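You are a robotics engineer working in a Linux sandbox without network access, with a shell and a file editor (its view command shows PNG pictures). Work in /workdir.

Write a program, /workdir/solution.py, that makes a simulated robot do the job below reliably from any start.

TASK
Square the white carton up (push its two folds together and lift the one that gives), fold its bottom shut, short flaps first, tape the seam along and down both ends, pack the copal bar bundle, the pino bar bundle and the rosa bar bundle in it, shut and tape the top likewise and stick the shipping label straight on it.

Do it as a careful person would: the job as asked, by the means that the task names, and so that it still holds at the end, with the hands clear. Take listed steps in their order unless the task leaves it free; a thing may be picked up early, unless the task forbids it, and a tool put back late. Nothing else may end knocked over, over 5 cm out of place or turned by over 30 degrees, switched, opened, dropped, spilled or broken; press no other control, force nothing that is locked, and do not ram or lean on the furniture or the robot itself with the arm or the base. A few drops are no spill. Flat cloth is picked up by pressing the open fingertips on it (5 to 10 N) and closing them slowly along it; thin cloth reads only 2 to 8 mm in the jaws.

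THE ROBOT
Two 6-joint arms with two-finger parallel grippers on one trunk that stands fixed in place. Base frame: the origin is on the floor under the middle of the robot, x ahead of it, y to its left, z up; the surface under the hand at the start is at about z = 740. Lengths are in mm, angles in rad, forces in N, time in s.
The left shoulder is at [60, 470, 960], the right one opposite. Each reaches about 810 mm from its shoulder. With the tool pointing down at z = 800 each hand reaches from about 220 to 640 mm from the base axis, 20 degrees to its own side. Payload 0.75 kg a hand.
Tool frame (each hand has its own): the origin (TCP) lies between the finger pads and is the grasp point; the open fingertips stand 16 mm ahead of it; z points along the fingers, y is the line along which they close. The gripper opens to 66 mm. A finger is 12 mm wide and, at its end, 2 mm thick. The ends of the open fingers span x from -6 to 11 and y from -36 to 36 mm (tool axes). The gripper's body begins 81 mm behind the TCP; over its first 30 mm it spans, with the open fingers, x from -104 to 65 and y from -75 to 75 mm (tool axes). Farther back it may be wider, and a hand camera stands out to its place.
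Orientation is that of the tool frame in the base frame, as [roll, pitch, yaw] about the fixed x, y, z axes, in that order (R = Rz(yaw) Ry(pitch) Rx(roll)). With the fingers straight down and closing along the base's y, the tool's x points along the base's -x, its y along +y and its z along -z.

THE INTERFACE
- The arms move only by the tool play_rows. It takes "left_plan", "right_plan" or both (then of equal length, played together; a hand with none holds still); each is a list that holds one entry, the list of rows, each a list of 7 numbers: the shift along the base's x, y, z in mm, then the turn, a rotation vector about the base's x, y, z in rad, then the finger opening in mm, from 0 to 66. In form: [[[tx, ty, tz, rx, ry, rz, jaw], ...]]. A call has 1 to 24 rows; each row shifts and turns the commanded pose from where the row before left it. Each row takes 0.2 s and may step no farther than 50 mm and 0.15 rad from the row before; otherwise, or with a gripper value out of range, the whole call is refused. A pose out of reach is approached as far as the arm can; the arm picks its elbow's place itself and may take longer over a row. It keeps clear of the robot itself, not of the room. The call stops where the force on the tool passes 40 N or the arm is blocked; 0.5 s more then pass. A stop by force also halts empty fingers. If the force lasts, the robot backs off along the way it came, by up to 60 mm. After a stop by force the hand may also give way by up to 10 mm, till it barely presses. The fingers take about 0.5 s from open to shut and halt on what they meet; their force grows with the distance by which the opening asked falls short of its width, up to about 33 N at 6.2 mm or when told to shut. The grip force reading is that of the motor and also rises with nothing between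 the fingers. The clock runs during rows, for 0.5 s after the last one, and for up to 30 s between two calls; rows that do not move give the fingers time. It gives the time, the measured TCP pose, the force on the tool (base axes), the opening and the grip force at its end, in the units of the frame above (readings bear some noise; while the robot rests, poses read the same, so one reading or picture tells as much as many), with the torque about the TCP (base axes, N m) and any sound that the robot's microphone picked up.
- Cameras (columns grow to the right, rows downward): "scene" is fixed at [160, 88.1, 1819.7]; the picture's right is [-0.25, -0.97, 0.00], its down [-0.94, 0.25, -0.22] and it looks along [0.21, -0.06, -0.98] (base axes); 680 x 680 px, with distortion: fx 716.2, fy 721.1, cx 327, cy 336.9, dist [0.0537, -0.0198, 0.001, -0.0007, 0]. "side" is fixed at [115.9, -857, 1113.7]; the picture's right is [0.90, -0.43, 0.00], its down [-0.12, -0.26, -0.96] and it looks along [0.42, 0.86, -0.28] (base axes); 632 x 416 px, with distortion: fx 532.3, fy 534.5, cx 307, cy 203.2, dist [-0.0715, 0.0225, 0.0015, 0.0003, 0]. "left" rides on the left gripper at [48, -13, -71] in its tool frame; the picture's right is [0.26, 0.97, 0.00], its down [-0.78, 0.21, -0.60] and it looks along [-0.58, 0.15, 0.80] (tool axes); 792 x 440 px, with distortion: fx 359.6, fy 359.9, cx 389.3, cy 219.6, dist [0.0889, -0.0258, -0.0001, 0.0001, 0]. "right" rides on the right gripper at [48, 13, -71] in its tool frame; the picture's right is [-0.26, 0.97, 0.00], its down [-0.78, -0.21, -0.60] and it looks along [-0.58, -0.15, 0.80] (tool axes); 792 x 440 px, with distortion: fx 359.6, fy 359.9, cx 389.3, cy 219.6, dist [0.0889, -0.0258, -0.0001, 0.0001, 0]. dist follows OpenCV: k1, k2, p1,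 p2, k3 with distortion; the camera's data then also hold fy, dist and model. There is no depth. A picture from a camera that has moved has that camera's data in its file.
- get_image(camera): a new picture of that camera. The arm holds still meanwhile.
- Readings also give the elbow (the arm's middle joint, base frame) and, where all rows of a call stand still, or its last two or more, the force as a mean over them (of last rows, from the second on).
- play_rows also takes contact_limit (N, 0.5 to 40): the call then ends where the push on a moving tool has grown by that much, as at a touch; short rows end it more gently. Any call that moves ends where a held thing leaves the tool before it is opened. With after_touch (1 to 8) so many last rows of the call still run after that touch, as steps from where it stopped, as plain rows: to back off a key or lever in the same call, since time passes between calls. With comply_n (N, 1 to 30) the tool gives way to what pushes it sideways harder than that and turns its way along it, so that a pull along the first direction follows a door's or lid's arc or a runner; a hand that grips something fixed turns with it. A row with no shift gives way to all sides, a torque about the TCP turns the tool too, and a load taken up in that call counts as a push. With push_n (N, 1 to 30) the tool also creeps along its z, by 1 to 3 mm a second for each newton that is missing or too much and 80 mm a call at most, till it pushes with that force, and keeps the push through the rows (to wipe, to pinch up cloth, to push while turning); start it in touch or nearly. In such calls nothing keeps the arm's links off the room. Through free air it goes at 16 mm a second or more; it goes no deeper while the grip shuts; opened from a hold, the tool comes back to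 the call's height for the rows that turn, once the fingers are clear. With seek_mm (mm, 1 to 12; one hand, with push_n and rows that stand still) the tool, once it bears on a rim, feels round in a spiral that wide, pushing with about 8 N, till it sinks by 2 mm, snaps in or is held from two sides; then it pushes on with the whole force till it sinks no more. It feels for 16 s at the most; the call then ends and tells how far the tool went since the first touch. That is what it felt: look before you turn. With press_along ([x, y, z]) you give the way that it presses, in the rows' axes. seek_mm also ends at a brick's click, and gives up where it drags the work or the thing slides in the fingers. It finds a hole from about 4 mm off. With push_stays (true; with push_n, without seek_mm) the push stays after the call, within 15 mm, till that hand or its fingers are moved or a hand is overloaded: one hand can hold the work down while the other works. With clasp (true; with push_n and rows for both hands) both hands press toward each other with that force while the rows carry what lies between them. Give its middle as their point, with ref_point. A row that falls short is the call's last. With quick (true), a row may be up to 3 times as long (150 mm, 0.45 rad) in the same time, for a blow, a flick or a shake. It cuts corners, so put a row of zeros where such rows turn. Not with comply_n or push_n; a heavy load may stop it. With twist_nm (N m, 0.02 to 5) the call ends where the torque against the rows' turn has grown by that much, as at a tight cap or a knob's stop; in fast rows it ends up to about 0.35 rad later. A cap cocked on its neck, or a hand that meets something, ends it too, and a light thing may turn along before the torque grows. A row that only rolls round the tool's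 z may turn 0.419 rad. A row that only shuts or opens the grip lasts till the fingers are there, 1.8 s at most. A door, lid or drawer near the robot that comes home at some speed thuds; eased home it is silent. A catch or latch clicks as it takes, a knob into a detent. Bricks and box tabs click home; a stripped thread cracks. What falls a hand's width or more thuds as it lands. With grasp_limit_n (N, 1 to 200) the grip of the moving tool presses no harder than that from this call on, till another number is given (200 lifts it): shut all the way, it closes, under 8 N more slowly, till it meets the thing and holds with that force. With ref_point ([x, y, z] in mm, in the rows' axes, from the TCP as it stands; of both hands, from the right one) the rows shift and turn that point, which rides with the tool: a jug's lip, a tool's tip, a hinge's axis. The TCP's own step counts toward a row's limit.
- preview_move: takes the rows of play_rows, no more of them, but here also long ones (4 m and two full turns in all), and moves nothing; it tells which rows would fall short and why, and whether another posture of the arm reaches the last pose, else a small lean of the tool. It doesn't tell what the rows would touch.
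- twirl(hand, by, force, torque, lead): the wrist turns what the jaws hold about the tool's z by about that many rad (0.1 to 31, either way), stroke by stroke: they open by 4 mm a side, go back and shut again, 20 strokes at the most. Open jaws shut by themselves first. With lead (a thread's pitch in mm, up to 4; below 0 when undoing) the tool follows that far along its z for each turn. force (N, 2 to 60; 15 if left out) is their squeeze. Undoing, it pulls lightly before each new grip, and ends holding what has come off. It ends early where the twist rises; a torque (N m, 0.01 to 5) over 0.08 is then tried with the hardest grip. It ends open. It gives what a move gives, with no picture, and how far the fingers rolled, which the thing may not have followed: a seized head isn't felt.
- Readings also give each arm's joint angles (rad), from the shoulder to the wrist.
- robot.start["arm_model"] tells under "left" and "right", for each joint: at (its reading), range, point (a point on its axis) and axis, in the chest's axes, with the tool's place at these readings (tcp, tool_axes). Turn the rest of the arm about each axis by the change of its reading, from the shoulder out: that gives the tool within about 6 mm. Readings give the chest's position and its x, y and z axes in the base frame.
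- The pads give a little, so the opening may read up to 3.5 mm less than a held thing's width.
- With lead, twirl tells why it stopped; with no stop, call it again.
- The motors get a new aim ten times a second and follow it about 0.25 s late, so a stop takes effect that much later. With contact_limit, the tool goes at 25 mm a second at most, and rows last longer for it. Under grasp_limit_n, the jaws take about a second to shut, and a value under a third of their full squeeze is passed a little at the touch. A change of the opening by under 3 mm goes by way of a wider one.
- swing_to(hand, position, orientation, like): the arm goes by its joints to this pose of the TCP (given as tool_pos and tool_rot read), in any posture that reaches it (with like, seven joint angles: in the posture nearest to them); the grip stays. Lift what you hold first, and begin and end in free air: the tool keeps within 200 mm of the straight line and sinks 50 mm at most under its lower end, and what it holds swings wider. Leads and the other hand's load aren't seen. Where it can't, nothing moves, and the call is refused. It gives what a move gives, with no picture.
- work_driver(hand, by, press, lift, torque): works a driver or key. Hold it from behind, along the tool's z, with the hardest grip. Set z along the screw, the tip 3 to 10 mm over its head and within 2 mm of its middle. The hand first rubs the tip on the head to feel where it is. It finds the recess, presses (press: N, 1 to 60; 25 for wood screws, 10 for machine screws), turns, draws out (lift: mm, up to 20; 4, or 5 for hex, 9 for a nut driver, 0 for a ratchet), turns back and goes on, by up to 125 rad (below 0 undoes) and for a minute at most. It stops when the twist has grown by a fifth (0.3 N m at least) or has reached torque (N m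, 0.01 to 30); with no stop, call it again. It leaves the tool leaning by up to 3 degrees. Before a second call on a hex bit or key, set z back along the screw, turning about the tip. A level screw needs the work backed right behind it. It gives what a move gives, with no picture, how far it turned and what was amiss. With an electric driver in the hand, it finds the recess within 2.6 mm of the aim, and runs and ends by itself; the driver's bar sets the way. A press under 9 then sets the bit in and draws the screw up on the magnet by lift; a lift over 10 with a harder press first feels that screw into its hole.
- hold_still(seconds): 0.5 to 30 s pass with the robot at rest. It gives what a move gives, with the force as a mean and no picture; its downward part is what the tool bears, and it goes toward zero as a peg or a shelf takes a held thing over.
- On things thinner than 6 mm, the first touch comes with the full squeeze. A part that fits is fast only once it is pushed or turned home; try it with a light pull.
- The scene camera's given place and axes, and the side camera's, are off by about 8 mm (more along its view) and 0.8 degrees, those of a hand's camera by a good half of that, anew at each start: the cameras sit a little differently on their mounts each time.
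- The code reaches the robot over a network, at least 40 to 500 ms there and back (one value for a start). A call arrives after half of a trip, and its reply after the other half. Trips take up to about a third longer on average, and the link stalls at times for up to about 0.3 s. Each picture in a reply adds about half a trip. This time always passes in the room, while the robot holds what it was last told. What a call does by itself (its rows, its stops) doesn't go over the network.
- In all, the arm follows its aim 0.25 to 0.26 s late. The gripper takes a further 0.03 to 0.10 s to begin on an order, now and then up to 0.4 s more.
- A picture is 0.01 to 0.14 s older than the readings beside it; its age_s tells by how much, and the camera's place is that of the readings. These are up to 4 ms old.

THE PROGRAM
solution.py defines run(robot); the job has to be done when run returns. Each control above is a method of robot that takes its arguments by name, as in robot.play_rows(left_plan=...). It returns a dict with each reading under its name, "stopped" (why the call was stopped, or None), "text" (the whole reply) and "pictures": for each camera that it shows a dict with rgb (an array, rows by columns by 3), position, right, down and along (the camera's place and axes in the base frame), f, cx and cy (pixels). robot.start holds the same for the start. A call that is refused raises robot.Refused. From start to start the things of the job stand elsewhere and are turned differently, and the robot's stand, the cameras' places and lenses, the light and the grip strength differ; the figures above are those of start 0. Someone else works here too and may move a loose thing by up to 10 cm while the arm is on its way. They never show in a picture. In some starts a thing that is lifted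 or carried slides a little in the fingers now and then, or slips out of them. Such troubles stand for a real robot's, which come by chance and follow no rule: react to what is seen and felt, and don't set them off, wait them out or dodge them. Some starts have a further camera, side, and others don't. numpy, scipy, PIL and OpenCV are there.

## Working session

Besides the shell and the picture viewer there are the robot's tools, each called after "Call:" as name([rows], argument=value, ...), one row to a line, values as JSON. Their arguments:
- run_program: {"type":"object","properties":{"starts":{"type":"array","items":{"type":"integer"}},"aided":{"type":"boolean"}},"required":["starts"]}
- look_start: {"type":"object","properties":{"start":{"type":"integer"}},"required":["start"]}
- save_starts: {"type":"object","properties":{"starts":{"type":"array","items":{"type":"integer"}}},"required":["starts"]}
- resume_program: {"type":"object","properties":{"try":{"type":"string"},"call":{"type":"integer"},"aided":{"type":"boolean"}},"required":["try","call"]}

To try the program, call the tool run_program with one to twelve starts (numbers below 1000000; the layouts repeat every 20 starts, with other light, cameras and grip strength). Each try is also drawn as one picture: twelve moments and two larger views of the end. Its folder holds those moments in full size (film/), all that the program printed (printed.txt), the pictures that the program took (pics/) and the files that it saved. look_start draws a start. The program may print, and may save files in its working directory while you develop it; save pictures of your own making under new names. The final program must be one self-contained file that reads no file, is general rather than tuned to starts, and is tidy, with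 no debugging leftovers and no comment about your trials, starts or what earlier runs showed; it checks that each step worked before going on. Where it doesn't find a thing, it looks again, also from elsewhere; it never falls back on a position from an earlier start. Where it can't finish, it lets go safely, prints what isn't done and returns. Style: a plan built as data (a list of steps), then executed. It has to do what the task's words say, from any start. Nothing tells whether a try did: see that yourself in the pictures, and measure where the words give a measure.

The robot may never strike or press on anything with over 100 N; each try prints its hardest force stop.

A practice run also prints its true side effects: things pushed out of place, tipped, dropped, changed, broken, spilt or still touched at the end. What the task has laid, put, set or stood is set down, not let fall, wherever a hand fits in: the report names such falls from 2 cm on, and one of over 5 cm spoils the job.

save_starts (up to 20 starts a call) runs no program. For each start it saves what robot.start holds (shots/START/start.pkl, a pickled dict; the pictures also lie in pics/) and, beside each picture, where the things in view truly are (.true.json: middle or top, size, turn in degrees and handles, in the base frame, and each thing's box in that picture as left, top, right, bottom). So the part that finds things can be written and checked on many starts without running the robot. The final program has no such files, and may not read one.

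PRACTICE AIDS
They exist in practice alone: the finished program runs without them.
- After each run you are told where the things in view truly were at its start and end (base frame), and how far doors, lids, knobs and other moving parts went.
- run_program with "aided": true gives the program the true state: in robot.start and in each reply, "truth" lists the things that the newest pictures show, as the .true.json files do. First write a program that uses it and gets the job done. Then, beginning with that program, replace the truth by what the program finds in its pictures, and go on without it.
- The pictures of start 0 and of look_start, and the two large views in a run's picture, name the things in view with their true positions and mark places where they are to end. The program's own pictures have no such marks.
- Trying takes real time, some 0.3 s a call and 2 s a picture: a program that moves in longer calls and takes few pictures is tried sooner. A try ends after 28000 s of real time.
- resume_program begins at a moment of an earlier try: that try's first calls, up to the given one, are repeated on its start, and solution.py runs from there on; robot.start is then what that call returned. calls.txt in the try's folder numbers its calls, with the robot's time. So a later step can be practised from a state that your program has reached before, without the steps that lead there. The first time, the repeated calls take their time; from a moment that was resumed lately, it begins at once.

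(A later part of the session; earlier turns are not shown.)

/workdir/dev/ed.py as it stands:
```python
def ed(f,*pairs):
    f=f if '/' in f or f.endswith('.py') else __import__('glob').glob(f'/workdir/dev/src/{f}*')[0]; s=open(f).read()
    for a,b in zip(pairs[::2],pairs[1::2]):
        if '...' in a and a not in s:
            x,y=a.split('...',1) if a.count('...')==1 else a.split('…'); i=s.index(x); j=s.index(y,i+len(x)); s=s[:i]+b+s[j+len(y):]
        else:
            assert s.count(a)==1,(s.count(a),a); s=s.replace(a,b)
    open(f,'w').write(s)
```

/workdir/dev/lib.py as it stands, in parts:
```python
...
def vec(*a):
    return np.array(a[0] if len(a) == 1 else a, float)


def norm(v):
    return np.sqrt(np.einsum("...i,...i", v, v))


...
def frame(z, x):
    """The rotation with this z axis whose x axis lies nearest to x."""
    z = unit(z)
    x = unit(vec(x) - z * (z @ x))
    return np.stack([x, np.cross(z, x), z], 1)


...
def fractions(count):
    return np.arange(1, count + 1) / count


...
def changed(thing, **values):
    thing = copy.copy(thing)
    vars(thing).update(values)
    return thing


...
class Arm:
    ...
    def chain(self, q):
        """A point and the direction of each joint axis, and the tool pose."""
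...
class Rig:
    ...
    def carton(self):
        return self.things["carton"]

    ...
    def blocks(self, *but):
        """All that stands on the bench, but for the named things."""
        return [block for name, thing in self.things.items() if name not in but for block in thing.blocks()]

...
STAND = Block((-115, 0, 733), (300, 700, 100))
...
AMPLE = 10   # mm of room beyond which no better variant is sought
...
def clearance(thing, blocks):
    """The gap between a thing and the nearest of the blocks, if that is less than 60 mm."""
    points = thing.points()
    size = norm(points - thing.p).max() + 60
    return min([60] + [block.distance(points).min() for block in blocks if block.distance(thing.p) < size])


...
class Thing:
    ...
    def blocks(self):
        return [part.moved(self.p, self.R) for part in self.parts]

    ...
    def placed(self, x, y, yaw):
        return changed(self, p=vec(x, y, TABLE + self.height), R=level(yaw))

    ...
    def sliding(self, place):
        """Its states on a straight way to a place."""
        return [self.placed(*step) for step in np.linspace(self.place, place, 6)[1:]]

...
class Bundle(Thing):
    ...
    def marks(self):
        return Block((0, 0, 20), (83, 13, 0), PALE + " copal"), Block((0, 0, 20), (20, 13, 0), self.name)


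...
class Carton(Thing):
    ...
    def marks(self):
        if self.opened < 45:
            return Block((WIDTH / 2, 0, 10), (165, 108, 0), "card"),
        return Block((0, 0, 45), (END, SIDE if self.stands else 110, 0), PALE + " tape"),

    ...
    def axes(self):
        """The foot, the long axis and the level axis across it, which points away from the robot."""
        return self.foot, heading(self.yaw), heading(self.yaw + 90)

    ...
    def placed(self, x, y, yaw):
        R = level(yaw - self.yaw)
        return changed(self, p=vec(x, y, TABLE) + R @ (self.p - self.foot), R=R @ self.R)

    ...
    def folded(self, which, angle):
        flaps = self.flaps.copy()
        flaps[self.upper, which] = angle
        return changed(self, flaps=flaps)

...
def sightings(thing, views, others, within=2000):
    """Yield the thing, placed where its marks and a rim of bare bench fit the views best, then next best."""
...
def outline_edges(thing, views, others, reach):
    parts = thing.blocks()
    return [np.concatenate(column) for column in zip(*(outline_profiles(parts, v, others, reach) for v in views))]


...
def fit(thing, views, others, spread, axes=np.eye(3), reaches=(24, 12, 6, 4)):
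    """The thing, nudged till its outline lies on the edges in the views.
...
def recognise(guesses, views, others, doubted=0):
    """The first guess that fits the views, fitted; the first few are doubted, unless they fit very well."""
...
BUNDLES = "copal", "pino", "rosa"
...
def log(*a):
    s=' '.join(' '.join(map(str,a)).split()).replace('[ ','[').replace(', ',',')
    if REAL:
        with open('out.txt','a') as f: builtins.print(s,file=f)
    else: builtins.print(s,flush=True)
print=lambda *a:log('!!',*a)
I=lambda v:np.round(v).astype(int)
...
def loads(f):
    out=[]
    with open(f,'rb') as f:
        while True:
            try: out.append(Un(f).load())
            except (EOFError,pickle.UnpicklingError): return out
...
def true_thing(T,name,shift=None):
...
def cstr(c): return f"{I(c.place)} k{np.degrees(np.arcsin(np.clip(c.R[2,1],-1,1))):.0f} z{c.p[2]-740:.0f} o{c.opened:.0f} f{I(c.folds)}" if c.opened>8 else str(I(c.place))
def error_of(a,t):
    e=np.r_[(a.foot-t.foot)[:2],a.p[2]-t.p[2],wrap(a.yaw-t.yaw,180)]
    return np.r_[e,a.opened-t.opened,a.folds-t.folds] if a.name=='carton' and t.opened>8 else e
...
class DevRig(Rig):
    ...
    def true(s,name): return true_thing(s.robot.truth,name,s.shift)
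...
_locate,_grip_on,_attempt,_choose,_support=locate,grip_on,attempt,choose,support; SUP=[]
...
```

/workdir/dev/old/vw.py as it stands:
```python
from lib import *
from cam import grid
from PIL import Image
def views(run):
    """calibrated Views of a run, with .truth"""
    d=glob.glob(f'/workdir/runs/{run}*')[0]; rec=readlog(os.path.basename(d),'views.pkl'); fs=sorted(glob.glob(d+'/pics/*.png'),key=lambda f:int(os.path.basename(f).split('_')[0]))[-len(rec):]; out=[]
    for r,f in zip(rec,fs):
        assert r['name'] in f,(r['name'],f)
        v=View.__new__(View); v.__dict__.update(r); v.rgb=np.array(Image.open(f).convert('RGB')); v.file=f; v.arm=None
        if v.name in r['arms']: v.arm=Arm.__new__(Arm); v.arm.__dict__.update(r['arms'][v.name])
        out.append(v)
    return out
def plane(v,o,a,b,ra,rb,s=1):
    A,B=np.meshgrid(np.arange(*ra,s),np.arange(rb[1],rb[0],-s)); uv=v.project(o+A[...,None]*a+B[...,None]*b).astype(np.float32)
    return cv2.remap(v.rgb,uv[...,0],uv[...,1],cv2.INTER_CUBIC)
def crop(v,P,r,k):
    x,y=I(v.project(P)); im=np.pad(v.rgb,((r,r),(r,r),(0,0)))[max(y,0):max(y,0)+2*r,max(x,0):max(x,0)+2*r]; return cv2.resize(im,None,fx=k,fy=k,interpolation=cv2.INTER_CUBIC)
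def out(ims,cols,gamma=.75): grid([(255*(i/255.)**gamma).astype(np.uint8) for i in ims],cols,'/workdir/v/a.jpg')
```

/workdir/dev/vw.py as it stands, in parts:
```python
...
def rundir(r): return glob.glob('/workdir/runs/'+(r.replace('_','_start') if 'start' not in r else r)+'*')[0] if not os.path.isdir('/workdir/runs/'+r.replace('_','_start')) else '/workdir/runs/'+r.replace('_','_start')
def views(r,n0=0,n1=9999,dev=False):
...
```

View /workdir/v/a.jpg

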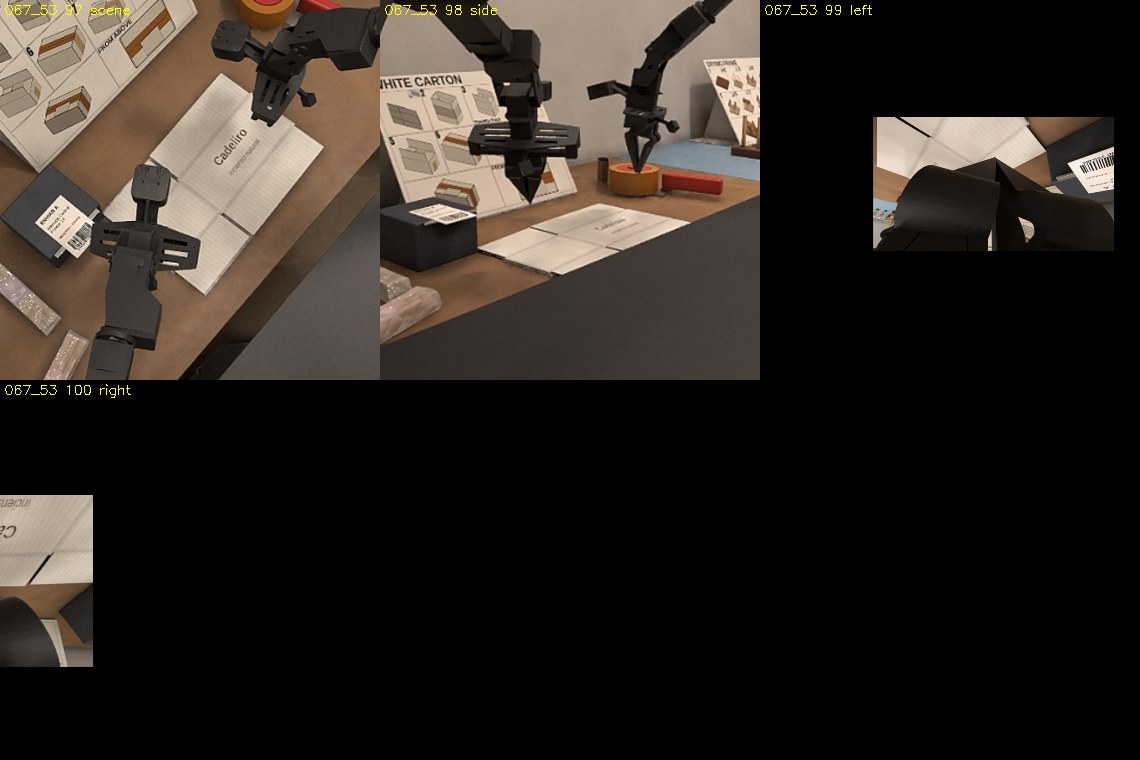

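```bash
cd /workdir/dev && export OMP_NUM_THREADS=1 && cat > t1.py <<'E'
from vw import *
for r,n0,n1 in ('067_50',290,292),('067_55',297,299),('067_56',322,342):
    d=rundir(r); g=loads(d+'/marks.pkl')[-1]['rig']
    for e in loads(d+'/log.pkl'):
        if n0<=e['n']<=n1 and 'left_plan' in e['args']:
            b=true_thing(e['truth'],'copal',g.shift); a=e['arms'][0]; c=true_thing(e['truth'],'carton',g.shift); F=frame(Z,c.axes[1])
            print(r,e['n'],len(e['args']['left_plan'][0]),'tip in bundle',I((a.tip-b.p)@b.R),'w',a.width,'F',I(a.force),'q',np.round(a.read,1).tolist(),'bundle in box',I((b.p-c.foot)@F),b.tilt,I(c.folds),e['text'][:420] if 'stopped' in e['text'] else '')
            if e['text']: print([ (k,I((true_thing(e['truth'],k,g.shift).p-b.p)@b.R)) for k in BUNDLES], np.round(e['args']['left_plan'][0],1)[:,[2,6]].tolist())
E
python3 t1.py; sed -n '/^=19/,/^=20/p' ../runs/067_start56/out.txt | cut -c1-150; grep -h 'grip [cpr]' ../runs/067_start5[0257]/out.txt | sed 's/\/[-0-9.]*\/[-0-9.]*//g' | cut -c6-90 | paste - - | head -20
```

```text
!! 067_50 291 1 tip in bundle [3 -1 113] w 48.1 F [0 -1 1] q [0.5,-0.1,2.4,-0.2,0.7,0.6] bundle in box [-411 124 0] 0 [-48 0 -51 7]
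!! 067_50 292 11 tip in bundle [-53 23 27] w 25.4 F [0 0 1] q [0.4,0.2,2.5,-0.3,0.2,0.7] bundle in box [-367 182 0] 0 [-48 0 -51 7] time: 665.4 left_tool_pos: [331.9,355.0,784.3] left_tool_rot: [-3.1,0.248,3.14] left_wrist_force: [0.2,-0.4,0.8] left_mean force: [-5.13,1.39,32.09] left_ft_torque: [0.05,0.09,0.01] left_gripper_width: 25.4 left_grip_force: 0.0 left_joint angles: [0.445,0.176,0.0,2.494,-0.288,0.239,0.709] left_elbow: [160.0,422.0,1245.3] right_tool_pos: [314.9,-497.1,1061.0] right_tool_rot: [3.099,-0.016,3.107]
!! [('copal',array([0,0,0])),('pino',array([-71,-164,0])),('rosa',array([-8,-54,0]))] [[-20.6,48.0],[-19.9,48.0],[-19.9,48.0],[-19.9,48.0],[-19.9,48.0],[0.0,48.0],[0.0,48.0],[0.0,0.0],[0.0,0.0],[0.0,0.0],[0.0,0.0]]
!! 067_55 298 1 tip in bundle [22 1 113] w 47.7 F [1 -1 -1] q [0.6,-0.1,2.4,-0.4,0.7,1.3] bundle in box [-396 179 0] 0 [-48 0 -47 10]
!! 067_55 299 11 tip in bundle [43 16 28] w 16.0 F [-1 0 1] q [0.6,0.2,2.5,-0.9,0.4,1.9] bundle in box [-374 163 0] 0 [-48 0 -47 10] time: 630.4 left_tool_pos: [343.3,358.8,783.1] left_tool_rot: [-3.112,0.37,-2.698] left_wrist_force: [-0.9,0.1,1.0] left_mean force: [-3.89,1.42,24.26] left_ft_torque: [0.06,0.03,-0.02] left_gripper_width: 16.0 left_grip_force: 0.0 left_joint angles: [0.565,0.223,0.0,2.466,-0.941,0.367,1.876] left_elbow: [165.0,403.1,1239.1] right_tool_pos: [320.4,-491.0,1062.2] right_tool_rot: [3.093,0.024,3.12
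!! [('copal',array([0,0,0])),('pino',array([103,-126,0])),('rosa',array([-6,-90,0]))] [[-24.1,48.0],[-19.8,48.0],[-19.8,48.0],[-19.8,48.0],[-19.7,48.0],[0.0,48.0],[0.0,48.0],[0.0,0.0],[0.0,0.0],[0.0,0.0],[0.0,0.0]]
!! 067_56 322 24 tip in bundle [-358 -93 313] w 66.0 F [1 -2 0] q [1.1,-0.1,1.7,0.1,1.3,-0.0] bundle in box [-206 339 0] 0 [-46 0 -48 8]
!! 067_56 323 4 tip in bundle [-359 -93 313] w 66.0 F [1 -2 0] q [1.1,-0.1,1.7,0.1,1.3,-0.0] bundle in box [-206 339 0] 0 [-46 0 -48 8]
!! 067_56 330 13 tip in bundle [5 0 116] w 48.0 F [-4 4 -1] q [0.5,0.8,1.0,-0.1,1.2,0.6] bundle in box [-206 339 0] 0 [-46 0 -48 8]
!! 067_56 335 1 tip in bundle [4 2 116] w 48.0 F [5 -4 -1] q [0.5,0.8,1.0,-0.1,1.2,0.6] bundle in box [-206 339 0] 0 [-46 0 -48 8]
!! 067_56 336 12 tip in bundle [-54 0 22] w 33.2 F [-2 1 10] q [0.5,0.9,1.1,-0.1,1.0,0.6] bundle in box [-193 398 0] 0 [-46 0 -48 8]
!! 067_56 337 9 tip in bundle [-54 -1 22] w 33.2 F [0 1 -1] q [0.5,0.7,0.9,-0.1,1.4,0.6] bundle in box [-194 383 186] 0 [-46 0 -48 8]
!! 067_56 338 16 tip in bundle [-57 3 22] w 33.2 F [-4 6 -2] q [1.1,0.8,0.7,0.2,1.5,-0.2] bundle in box [51 -17 182] 11 [-46 0 -48 8]
=19 pack #328 661s [307 -70 -75] k90 z50 o87 f[-46 0 -48 8]
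see copal #334 [580 218 1] s[8] moved[-1 0 0] err[2 -1 -1 -1]
grip copal #342 meant[0 0 14]/10.0/0.0 seen[10 0 19]/15.2/0.0 true[-57 -2 22]/10.0/0.0 s[5] w33.2
see carton #348 [316 -96 -74] k90 z51 o88 f[-44 2 -47 8] s[7,2] moved[8 -28 1] err[0 0 1 0 1 2 3 0 3]
=20 pack #348 695s [315 -97 -74] k90 z50 o87 f[-46 -1 -48 5]
copal #51 meant[0 0 14] seen[2 0 15] true[5 1 14] s[6] w33.2	copal #322 meant[0 0 14] seen[-1 0 17] true[1 -4 14] s[6] w33.2
pino #341 meant[0 0 14] seen[-2 0 21] true[0 1 19] s[6] w33.2	rosa #367 meant[0 0 14] seen[-1 0 20] true[0 -1 20] s[6] w33.2
rosa #51 meant[0 0 14] seen[2 0 13] true[5 4 11] s[6] w33.1	pino #74 meant[0 0 14] seen[-1 0 16] true[1 3 16] s[8] w33.1
copal #97 meant[0 0 14] seen[-3 0 17] true[0 4 14] s[6] w33.1	copal #326 meant[0 0 14] seen[-6 0 12] true[-3 0 12] s[6] w33.1
pino #345 meant[0 0 14] seen[-1 0 13] true[-2 5 13] s[7] w33.1	rosa #371 meant[20 0 14] seen[19 0 13] true[18 2 12] s[5] w33.1
pino #51 meant[0 0 14] seen[0 0 13] true[0 1 13] s[8] w33.0	copal #74 meant[0 0 14] seen[3 0 13] true[4 1 14] s[7] w33.0
copal #329 meant[20 0 14] seen[18 0 14] true[16 -2 14] s[7] w33.0	pino #348 meant[20 0 14] seen[18 0 12] true[17 2 13] s[5] w33.0
rosa #374 meant[20 0 14] seen[21 0 12] true[18 0 12] s[7] w33.0	copal #51 meant[20 0 14] seen[18 0 16] true[22 2 12] s[6] w33.1
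copal #324 meant[20 0 14] seen[12 0 18] true[14 -1 19] s[7] w33.1	pino #343 meant[0 0 14] seen[-1 0 14] true[-3 4 15] s[5] w33.1
rosa #369 meant[0 0 14] seen[-5 0 16] true[-3 1 16] s[7] w33.1	
```

```bash
cd /workdir/dev && export OMP_NUM_THREADS=1
python3 - <<'E'
from ed import ed
ed('45','''def support(thing, views, others):...len(edge) + 8)
''','''def confirmed(thing, views, others, slack=1.5):
    """For each point of the thing's outline in each view, whether there is an edge."""
    *_, offsets, edge, pixel = outline_edges(thing, views, others, 0)
    return (edge * (np.abs(offsets) < slack + pixel[:, None])).max(1) > 0.2


def support(thing, views, others):
    """The share of the thing's outline along which the views show an edge."""
    edges = confirmed(thing, views, others)
    return edges.sum() / (len(edges) + 8)


def likeliest(things, views, others):
    """The one of the things whose outline explains the most edges and misses the fewest."""
    return max(things, key=lambda thing: (confirmed(thing, views, others, 3) - 0.5).sum())
''',
'''        share = support(thing, views, others)
''','''        share = support(thing, views, others)
        if thing.hinges and 0.25 < share < 0.7:
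            for hinge in thing.hinges:
                thing = likeliest(thing.bent(hinge), views, others)
            thing = fit(thing, views, others, thing.spread)
            share = support(thing, views, others)
''')
ed('40','    parts = marks = ()','    parts = marks = hinges = ()',
'''    @property
    def flat(self):''','''    @property
    def hinges(self):
        """What may be bent otherwise than expected: the upper flaps, or else the walls (None)."""
        return (0, 2, 1, 3) if self.stands else (None,)

    def bent(self, hinge):
        if hinge is None:
            return [self, *(changed(self, opened=angle) for angle in range(2, 105, 3))]
        return [self, *(self.folded(hinge, angle) for angle in range(-60, 91, 6))]

    @property
    def flat(self):''',
'''    def sliding(self, place):...[1:]]
''','''    def sliding(self, place, bend=1):
        """Its states on a way to a place; with a bend over 1 it goes along x first, under 1 along y."""
        return [self.placed(*(self.place + (place - self.place) * t ** vec(1 / bend, bend, 1))) for t in fractions(8)]
''')
ed('35','''            excuse = max(AMPLE...name == name)
''','''            before = clearance(rig.things[name], blocks + [STAND])
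            gaps = (clearance(thing, blocks + [STAND]) for thing in states if thing.name == name)
            yield from (2 * gap - AMPLE for gap in gaps if gap < before - 1)
''')
ed('60','''(190, 130, None))
def dragging(rig, place, left_tilt, right_tilt, across, along):''','''(190, 130, None), (1, 3, 0.4))
def dragging(rig, place, left_tilt, right_tilt, across, along, bend):''','rig.carton.sliding(place), rig.arms if','rig.carton.sliding(place, bend), rig.arms if')
E
./mk.py; cat > rv.py <<'E'
# rv.py RUN.. [max=0.7] : redo the carton sightings offline
from vw import *
import re
top=float(os.environ.get('TOP',7))
for d in sorted(sum((glob.glob(f'/workdir/runs/{r}*') for r in sys.argv[1:]),[])):
    r=os.path.basename(d)
    for m in re.finditer(r'(see|LOST) carton #(\d+) .*?s?\[(\d)[\d,]*\] ?(moved|\[|None).*',open(d+'/out.txt').read()):
        if int(m[3])>=top and 'BAD' not in m[0]: continue
        n=int(m[2]); V=list(views(r,n-4,n,True)); V=V[max(i for i,v in enumerate(V) if v.name=='scene'):]; v=V[-1]; th=v.things['carton']; t=v.true('carton')
        others=[b for k,x in v.things.items() if k!='carton' for b in x.blocks()]; SUP.clear(); t0=time.time()
        f=recognise(itertools.chain([th],sightings(th,V,others,160)),V,others,1)
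        log(r[:4]+r[-2:],n,t and cstr(t),'|',f and I(error_of(f,t)) if t else f and cstr(f),SUP,f'{time.time()-t0:.0f}s','wasBAD'*('BAD' in m[0]),'wasLOST'*(m[1]=='LOST'))
E
(python3 rv.py 064 > /tmp/a.txt 2>&1 &); python3 rv.py 066 067 2>&1 | cut -c1-170; sleep 20; cut -c1-170 /tmp/a.txt
```

```text
23 05:39
066_50 110 [387 -133 -95] k-0 z69 o88 f[0 0 0 0] | [-1 1 1 0 0 0 0 0 0] [6,6,6,6] 2s
066_50 116 [387 -133 -95] k-0 z69 o88 f[0 0 0 0] | [-7 -2 4 -1 2 0 0 0 0] [6,6,6,6] 2s wasBAD
066_50 126 [343 -149 -12] k-90 z114 o88 f[0 0 1 0] | [0 1 2 0 0 5 -4 -7 2] [6,6,1] 3s
066_50 133 [343 -149 -12] k-90 z114 o88 f[0 0 1 0] | [-3 0 2 0 0 2 2 -2 5] [5,5,0] 3s
066_50 142 [339 -150 -47] k-90 z114 o90 f[0 0 1 2] | [0 2 1 0 0 4 -2 -5 2] [6,6,1] 3s
066_50 155 [344 -157 -47] k-90 z114 o88 f[-1 85 0 86] | [0 1 0 0 0 2 -88 -2 -2] [6,6,6,6] 6s
066_50 224 [242 97 -89] k-90 z114 o90 f[42 87 52 86] | [-4 1 -2 0 0 -7 -44 10 -2] [1,5,6] 2s wasLOST
066_50 254 [337 -152 -45] k-90 z114 o90 f[42 87 52 86] | [-1 1 0 0 1 -3 -12 -1 -5] [6,6,6,6] 5s
066_50 321 [337 -149 -45] k-90 z114 o89 f[90 90 90 90] | [-3 3 1 0 3 0 0 1 -6] [6,6,6,6] 6s
066_51 174 [373 -119 -88] k0 z69 o85 f[0 0 0 1] | None [1,2,3,1,2,2] 4s wasLOST
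066_51 211 [385 -148 -17] k-90 z114 o84 f[0 0 1 0] | [-2 2 0 0 1 -2 1 0 -2] [6,6,2] 3s
066_51 255 [323 -188 -51] k-90 z114 o88 f[20 102 2 91] | None [1,1,1,1,3,4] 2s wasLOST
066_51 324 [315 -185 -50] k-90 z114 o89 f[20 96 3 92] | [0 1 0 0 0 0 -7 1 -3] [1,1,2,8] 2s wasLOST
066_54 116 [408 -112 -120] | [0 0 2 0] [1,9] 1s
066_55 140 [378 -122 -83] | None [1,1,2,1,0] 1s wasLOST
066_55 197 [375 -135 -80] | None [2,2,1,1,1] 1s wasLOST
066_56 156 [356 -177 -23] k-90 z114 o90 f[1 0 1 0] | [0 1 0 0 -1 2 -2 1 1] [6,6,1] 3s
066_56 163 [356 -177 -23] k-90 z114 o90 f[1 0 1 0] | [1 1 0 0 0 2 1 6 3] [5,5,2] 3s
066_56 172 [354 -149 -39] k-90 z114 o89 f[1 -1 1 1] | [1 1 0 0 0 0 -1 -2 0] [6,6,1] 3s
066_56 185 [355 -151 -39] k-90 z114 o88 f[0 79 0 92] | [1 1 0 0 0 2 -2 -1 -1] [6,6,1] 3s
066_56 196 [311 -179 -48] k-89 z116 o92 f[13 87 37 91] | [1 1 1 0 0 2 2 -1 3] [1,1,0,5,7] 2s wasBAD
066_56 241 [315 -186 -39] k-90 z114 o92 f[2 84 42 91] | [0 1 0 0 0 2 -2 -1 -1] [2,2,3,7] 3s
067_48 113 [429 -109 -114] | [1 -1 0 0] [1,9] 1s
067_48 160 [356 -165 -19] k-90 z114 o84 f[0 -1 -1 0] | [1 -2 0 0 0 2 1 1 1] [6,6,1] 3s
067_48 167 [356 -165 -19] k-90 z114 o84 f[0 -1 -1 0] | [0 -6 0 -1 0 5 2 20 -2] [5,6,1] 3s
067_49 174 [382 -168 -17] k-90 z114 o83 f[0 -1 0 0] | [0 -1 0 0 0 2 -1 -3 -1] [6,6,2,3] 4s
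067_49 206 [326 -184 -49] k-89 z116 o93 f[12 87 40 88] | [1 2 1 0 0 3 0 -2 1] [1,5,8] 2s wasBAD
067_49 251 [308 -181 -48] k-90 z114 o92 f[1 83 42 88] | [0 0 -2 0 -1 3 -1 -4 -2] [1,7] 0s
067_50 128 [338 -158 -11] k-90 z114 o85 f[0 -1 0 0] | [-1 1 -1 0 -2 3 2 -11 1] [5,5,0] 2s
067_51 218 [361 -176 -18] k-90 z114 o85 f[0 -1 -1 0] | [-1 1 1 0 0 -4 -1 1 0] [6,6,0] 2s
067_51 360 [257 82 -84] k-87 z111 o88 f[90 90 90 90] | [0 0 2 0 0 -1 0 0 0] [1,7] 0s
067_52 147 [378 -213 -74] k-0 z69 o92 f[0 0 0 0] | [1 1 1 0 0 0 0 0 0] [6,6,6,6] 2s
067_52 153 [378 -213 -74] k0 z69 o92 f[0 0 0 0] | [1 0 2 -1 1 0 0 0 0] [6,6,6,6] 1s
067_52 163 [325 -176 -5] k-90 z114 o86 f[0 -1 0 0] | [0 1 1 0 0 2 -2 2 2] [6,6,1] 3s
067_52 169 [325 -176 -5] k-90 z114 o86 f[0 -1 0 0] | [0 1 2 0 1 0 1 5 -4] [5,5,0] 3s
067_52 178 [357 -151 -41] k-90 z114 o91 f[0 0 0 0] | [1 1 0 0 0 -3 -4 -3 2] [6,6,1] 3s
067_52 252 [347 -114 -60] k-90 z114 o89 f[90 92 90 91] | [1 1 -1 0 0 -38 -89 -62 -26] [6,6,6,6] 5s
067_52 301 [311 -67 -67] k90 z50 o89 f[-1 0 -1 8] | [1 2 0 0 -1 5 5 0 -1] [6,6,2,3] 6s
067_52 332 [308 -69 -67] k90 z50 o89 f[-47 0 -48 8] | [0 2 1 0 -1 3 11 2 3] [8] 0s wasBAD
067_54 117 [420 -107 -114] | [0 -1 2 0] [1,9] 1s
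067_54 181 [382 -168 -19] k-90 z114 o85 f[0 -1 0 0] | [1 -2 2 0 -1 4 2 -6 3] [6,6,1] 3s
067_55 144 [383 -168 -19] k-90 z114 o84 f[0 -1 0 0] | [0 -1 -1 0 0 -3 -4 0 -1] [6,6,1] 4s
067_55 151 [383 -168 -19] k-90 z114 o84 f[0 -1 0 0] | [0 -2 -1 0 0 -2 -2 2 -1] [5,5,2] 3s
067_55 161 [363 -143 -36] k-90 z114 o86 f[-1 0 0 0] | [1 -1 0 0 0 3 -4 0 1] [6,6,1] 4s
067_55 291 [346 -82 -62] k90 z50 o88 f[-48 0 -47 10] | [1 1 -1 0 0 1 -1 2 1] [6,6,2] 4s
067_55 310 [346 -82 -62] k90 z50 o88 f[-48 0 -47 10] | [1 0 -1 0 0 1 -1 1 2] [6,6,1] 4s
067_55 386 [347 -82 -62] k90 z50 o88 f[-48 0 -47 10] | [-1 -1 -1 0 1 2 0 132 -4] [6,6,2,3] 5s
067_56 149 [355 -171 -20] k-90 z114 o86 f[0 -1 0 0] | [1 0 -1 0 -1 2 -2 1 0] [6,6,0] 4s
067_56 156 [355 -171 -20] k-90 z114 o86 f[0 -1 0 0] | [1 -1 -1 -1 0 -1 1 11 -2] [5,5,2] 3s
067_56 165 [354 -150 -40] k-90 z114 o90 f[0 0 0 0] | [1 0 -1 0 0 -1 -2 -2 0] [6,6,1] 4s
067_56 209 [359 -152 -42] k-90 z114 o87 f[53 91 53 89] | [1 0 0 0 0 0 0 -2 -1] [5,7,5,7] 7s wasBAD
067_56 317 [307 -68 -74] k90 z50 o87 f[-1 0 -1 8] | [1 1 0 0 0 1 2 3 -2] [6,6,6,6] 6s
067_57 108 [384 -170 -18] k-90 z114 o84 f[0 -1 0 0] | [-1 0 -2 0 0 -1 0 0 -1] [6,7,1] 3s
067_57 272 [349 -110 -59] k-90 z114 o88 f[90 92 90 90] | [-1 0 1 -1 0 -6 -151 -1 -26] [6,6,4,4] 4s
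067_57 282 [356 -116 -90] k85 z58 o88 f[0 0 -1 18] | [-3 9 -5 0 1 2 -3 -3 -64] [6,5,1] 2s wasBAD
067_57 299 [313 -64 -59] k90 z50 o88 f[-1 0 -1 9] | [-1 -2 0 0 -1 2 0 2 -1] [6,6,6,6] 7s
064_40 137 [383 -104 -81] | None [1,2,2,1,1] 1s wasLOST
064_41 134 [410 -123 -110] k-0 z69 o91 f[1 0 0 0] | None [2,3,3,3,2,3,2,3,3,3] 13s wasLOST
064_41 171 [382 -181 -21] k-90 z114 o86 f[1 -1 2 0] | [-1 1 1 0 0 -2 2 2 -1] [6,6,2] 3s
064_41 362 [339 -86 -62] k90 z50 o90 f[-47 0 -50 8] | [0 0 1 0 0 -3 1 3 15] [7,2,3] 2s wasBAD
064_41 420 [350 -177 -59] k90 z50 o88 f[44 88 57 92] | [0 1 1 0 0 -2 -5 -2 -14] [6,8] 2s wasBAD
064_41 447 [337 -185 -57] k90 z50 o88 f[44 86 17 92] | [-1 1 0 0 0 -3 -1 42 -2] [7,7] 0s wasBAD
064_42 123 [399 -177 -23] k-90 z114 o87 f[0 1 0 0] | [0 0 3 0 0 -3 0 1 -4] [5,6,2] 2s
064_43 155 [382 -154 -88] k-0 z69 o91 f[0 0 0 0] | [0 2 0 0 0 0 0 0 0] [6,6,6,6] 2s
064_43 161 [382 -154 -88] k0 z69 o91 f[0 0 0 0] | [1 1 -1 0 1 0 0 0 0] [5,6,5,6] 2s
064_43 171 [380 -180 -22] k-90 z114 o87 f[0 0 0 0] | [-1 0 -3 0 0 0 2 9 -3] [6,7,3,4] 6s
064_43 178 [380 -180 -22] k-90 z114 o87 f[0 0 0 0] | [-3 1 -6 0 1 1 7 9 -8] [5,5,1] 3s wasBAD
064_43 188 [380 -152 -39] k-90 z114 o87 f[-1 1 0 -1] | [-1 1 -1 0 0 -1 -2 -1 0] [6,6,1] 3s
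064_43 194 [380 -152 -39] k-90 z114 o87 f[-1 1 0 -1] | [-7 -1 -6 0 -1 -9 2 9 -4] [5,5,1] 3s
064_43 204 [380 -152 -43] k-90 z114 o88 f[-1 -1 0 -1] | [0 2 -1 0 0 -1 -1 -2 0] [6,6,2,2] 6s
064_43 217 [380 -150 -43] k-90 z114 o89 f[-1 81 -1 91] | [0 1 -1 0 -1 1 -1 -1 -2] [6,6,1] 3s
064_43 228 [382 -150 -51] k-90 z114 o92 f[90 90 90 91] | [-2 4 -1 1 3 -9 -95 -3 -2] [6,6,6,6] 3s
064_44 129 [381 -189 -20] k-90 z114 o86 f[0 0 1 0] | [-2 0 1 0 0 4 0 -3 -2] [6,6,2] 3s
064_44 145 [380 -150 -40] k-90 z114 o87 f[-1 0 1 -1] | [-2 1 1 0 0 2 0 -4 -2] [6,6,0] 3s
064_44 246 [354 -96 -74] k-90 z114 o91 f[90 90 90 91] | [1 -7 -66 -1 1 -90 -93 -90 -89] [7,6,6] 2s wasBAD
064_44 289 [384 -83 -86] k-83 z116 o91 f[90 90 90 91] | [-9 -2 -64 -1 -2 -87 -133 -92 -58] [6,7,6,7] 3s wasBAD
064_45 143 [375 -187 -20] k-90 z114 o88 f[0 -1 1 0] | [-2 1 1 1 0 1 1 0 -2] [6,6,1] 3s
064_45 263 [172 29 -42] k-72 z264 o91 f[90 90 90 91] | None [0,1,2,0,0] 1s wasLOST
064_45 292 [432 -4 -138] k90 z50 o91 f[5 1 1 1] | None [0,4,4,2,2,2,2] 4s wasLOST
064_45 347 [335 -63 -61] k90 z50 o91 f[-48 1 -49 1] | [1 2 0 0 0 3 9 -3 2] [8] 0s wasBAD
064_45 373 [341 -58 -61] k90 z50 o91 f[-48 1 -49 1] | [2 2 0 0 0 4 10 -5 2] [8] 0s wasBAD
064_45 431 [408 -120 -45] k90 z50 o92 f[-19 88 74 92] | [0 2 1 0 0 109 2 16 -2] [2,9] 0s wasBAD
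064_45 475 [563 -83 -60] k90 z50 o92 f[-7 85 51 92] | [0 1 1 0 0 0 -2 36 -1] [0,8] 0s wasBAD
```

```bash
cd /workdir/dev && export OMP_NUM_THREADS=1 && cat > rs.py <<'E'
from vw import *
import re
for d in sorted(sum((glob.glob(f'/workdir/runs/{r}*') for r in sys.argv[1:]),[])):
    r=os.path.basename(d)
    for m in re.finditer(r'(see|LOST) carton #(\d+) .*?s?\[(\d)[\d,]*\] ?(moved|\[|None).*',open(d+'/out.txt').read()):
        if 'k-9' not in m[0] and 'k9' not in m[0] and 'k8' not in m[0] and 'k-8' not in m[0]: continue
        if int(m[3])>=7 and 'BAD' not in m[0] and int(m[2])%3: continue
        n=int(m[2]); V=list(views(r,n-4,n,True)); V=V[max(i for i,v in enumerate(V) if v.name=='scene'):]; v=V[-1]; th=v.things['carton']; t=v.true('carton')
        if th.upper!=t.upper or not th.stands: continue
        others=[b for k,x in v.things.items() if k!='carton' for b in x.blocks()]
        a=th.placed(*t.place) if norm(th.foot-t.foot)>15 else th; a=b=fit(a,V,others,a.spread)
        for h in b.hinges: b=likeliest(b.bent(h),V,others)
        if np.abs(b.folds-a.folds).max()<15 and np.abs(a.folds-t.folds).max()<15: builtins.print('.',end=''); continue
        b=fit(b,V,others,b.spread); S=lambda x:(confirmed(x,V,others)-.5).sum(); E=lambda x:I(np.abs(x.folds-t.folds))
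        log(r[:4]+r[-2:],n,len(V),E(a),E(b),f'{lib._support(a,V,others):.2f} d{lib._support(b,V,others)-lib._support(a,V,others):.2f} S{S(a):.0f} d{S(b)-S(a):.0f}')
E
(python3 rs.py 064 066_start5[01] > /tmp/a.txt 2>&1 &); python3 rs.py 066_start56 067 2>&1 | cut -c1-170; sleep 5; cut -c1-170 /tmp/a.txt
```

```text
....066_56 196 3 [77 3 53 1] [1 2 1 3] 0.50 d0.25 S6 d122
..........067_49 206 3 [78 3 50 1] [3 15 2 1] 0.60 d0.26 S49 d136
...........067_50 303 4 [4 2 1 0] [4 1 71 0] 0.76 d-0.05 S231 d-58
067_50 354 3 [3 3 5 2] [3 11 131 2] 0.74 d0.00 S132 d-4
...........067_52 252 4 [0 2 1 1] [38 89 62 26] 0.70 d-0.05 S94 d-9
..................067_55 386 4 [0 0 1 4] [2 0 132 4] 0.62 d0.02 S71 d20
.....067_56 209 4 [37 1 37 1] [0 0 2 1] 0.55 d0.24 S44 d208
........067_57 272 4 [2 2 0 0] [6 151 1 26] 0.69 d-0.04 S67 d-4
067_57 282 3 [1 2 0 23] [2 3 3 64] 0.62 d-0.02 S36 d-2
.....
.064_41 198 4 [2 2 1 0] [2 82 0 0] 0.71 d0.01 S195 d-6
.....064_41 381 3 [2 2 3 3] [113 0 4 14] 0.81 d-0.03 S156 d-14
064_41 387 4 [2 2 4 2] [112 2 5 2] 0.70 d0.05 S110 d39
.064_41 420 3 [46 2 33 2] [2 5 2 14] 0.69 d0.12 S92 d80
064_41 447 4 [3 1 42 2] [3 3 1 2] 0.78 d0.06 S254 d60
........064_43 228 3 [0 0 1 1] [9 95 3 2] 0.61 d0.04 S51 d24
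.....064_44 279 4 [1 0 1 0] [30 1 1 8] 0.80 d-0.01 S106 d8
064_44 294 3 [0 0 0 0] [30 72 82 90] 0.80 d-0.08 S89 d3
.....064_45 303 3 [1 4 1 2] [0 55 1 3] 0.85 d-0.00 S144 d-10
.....064_45 431 3 [109 2 16 2] [2 8 2 8] 0.90 d-0.03 S165 d44
064_45 475 4 [0 2 21 1] [0 2 3 126] 0.78 d-0.00 S240 d34
...066_50 155 4 [2 1 2 2] [2 88 2 2] 0.68 d-0.03 S148 d-20
066_50 224 4 [47 3 39 3] [7 46 10 2] 0.56 d0.04 S24 d14
.......066_51 255 3 [70 12 88 1] [1 3 2 2] 0.62 d0.24 S57 d128
..066_51 324 3 [70 6 87 2] [0 5 2 3] 0.62 d0.20 S53 d96
```

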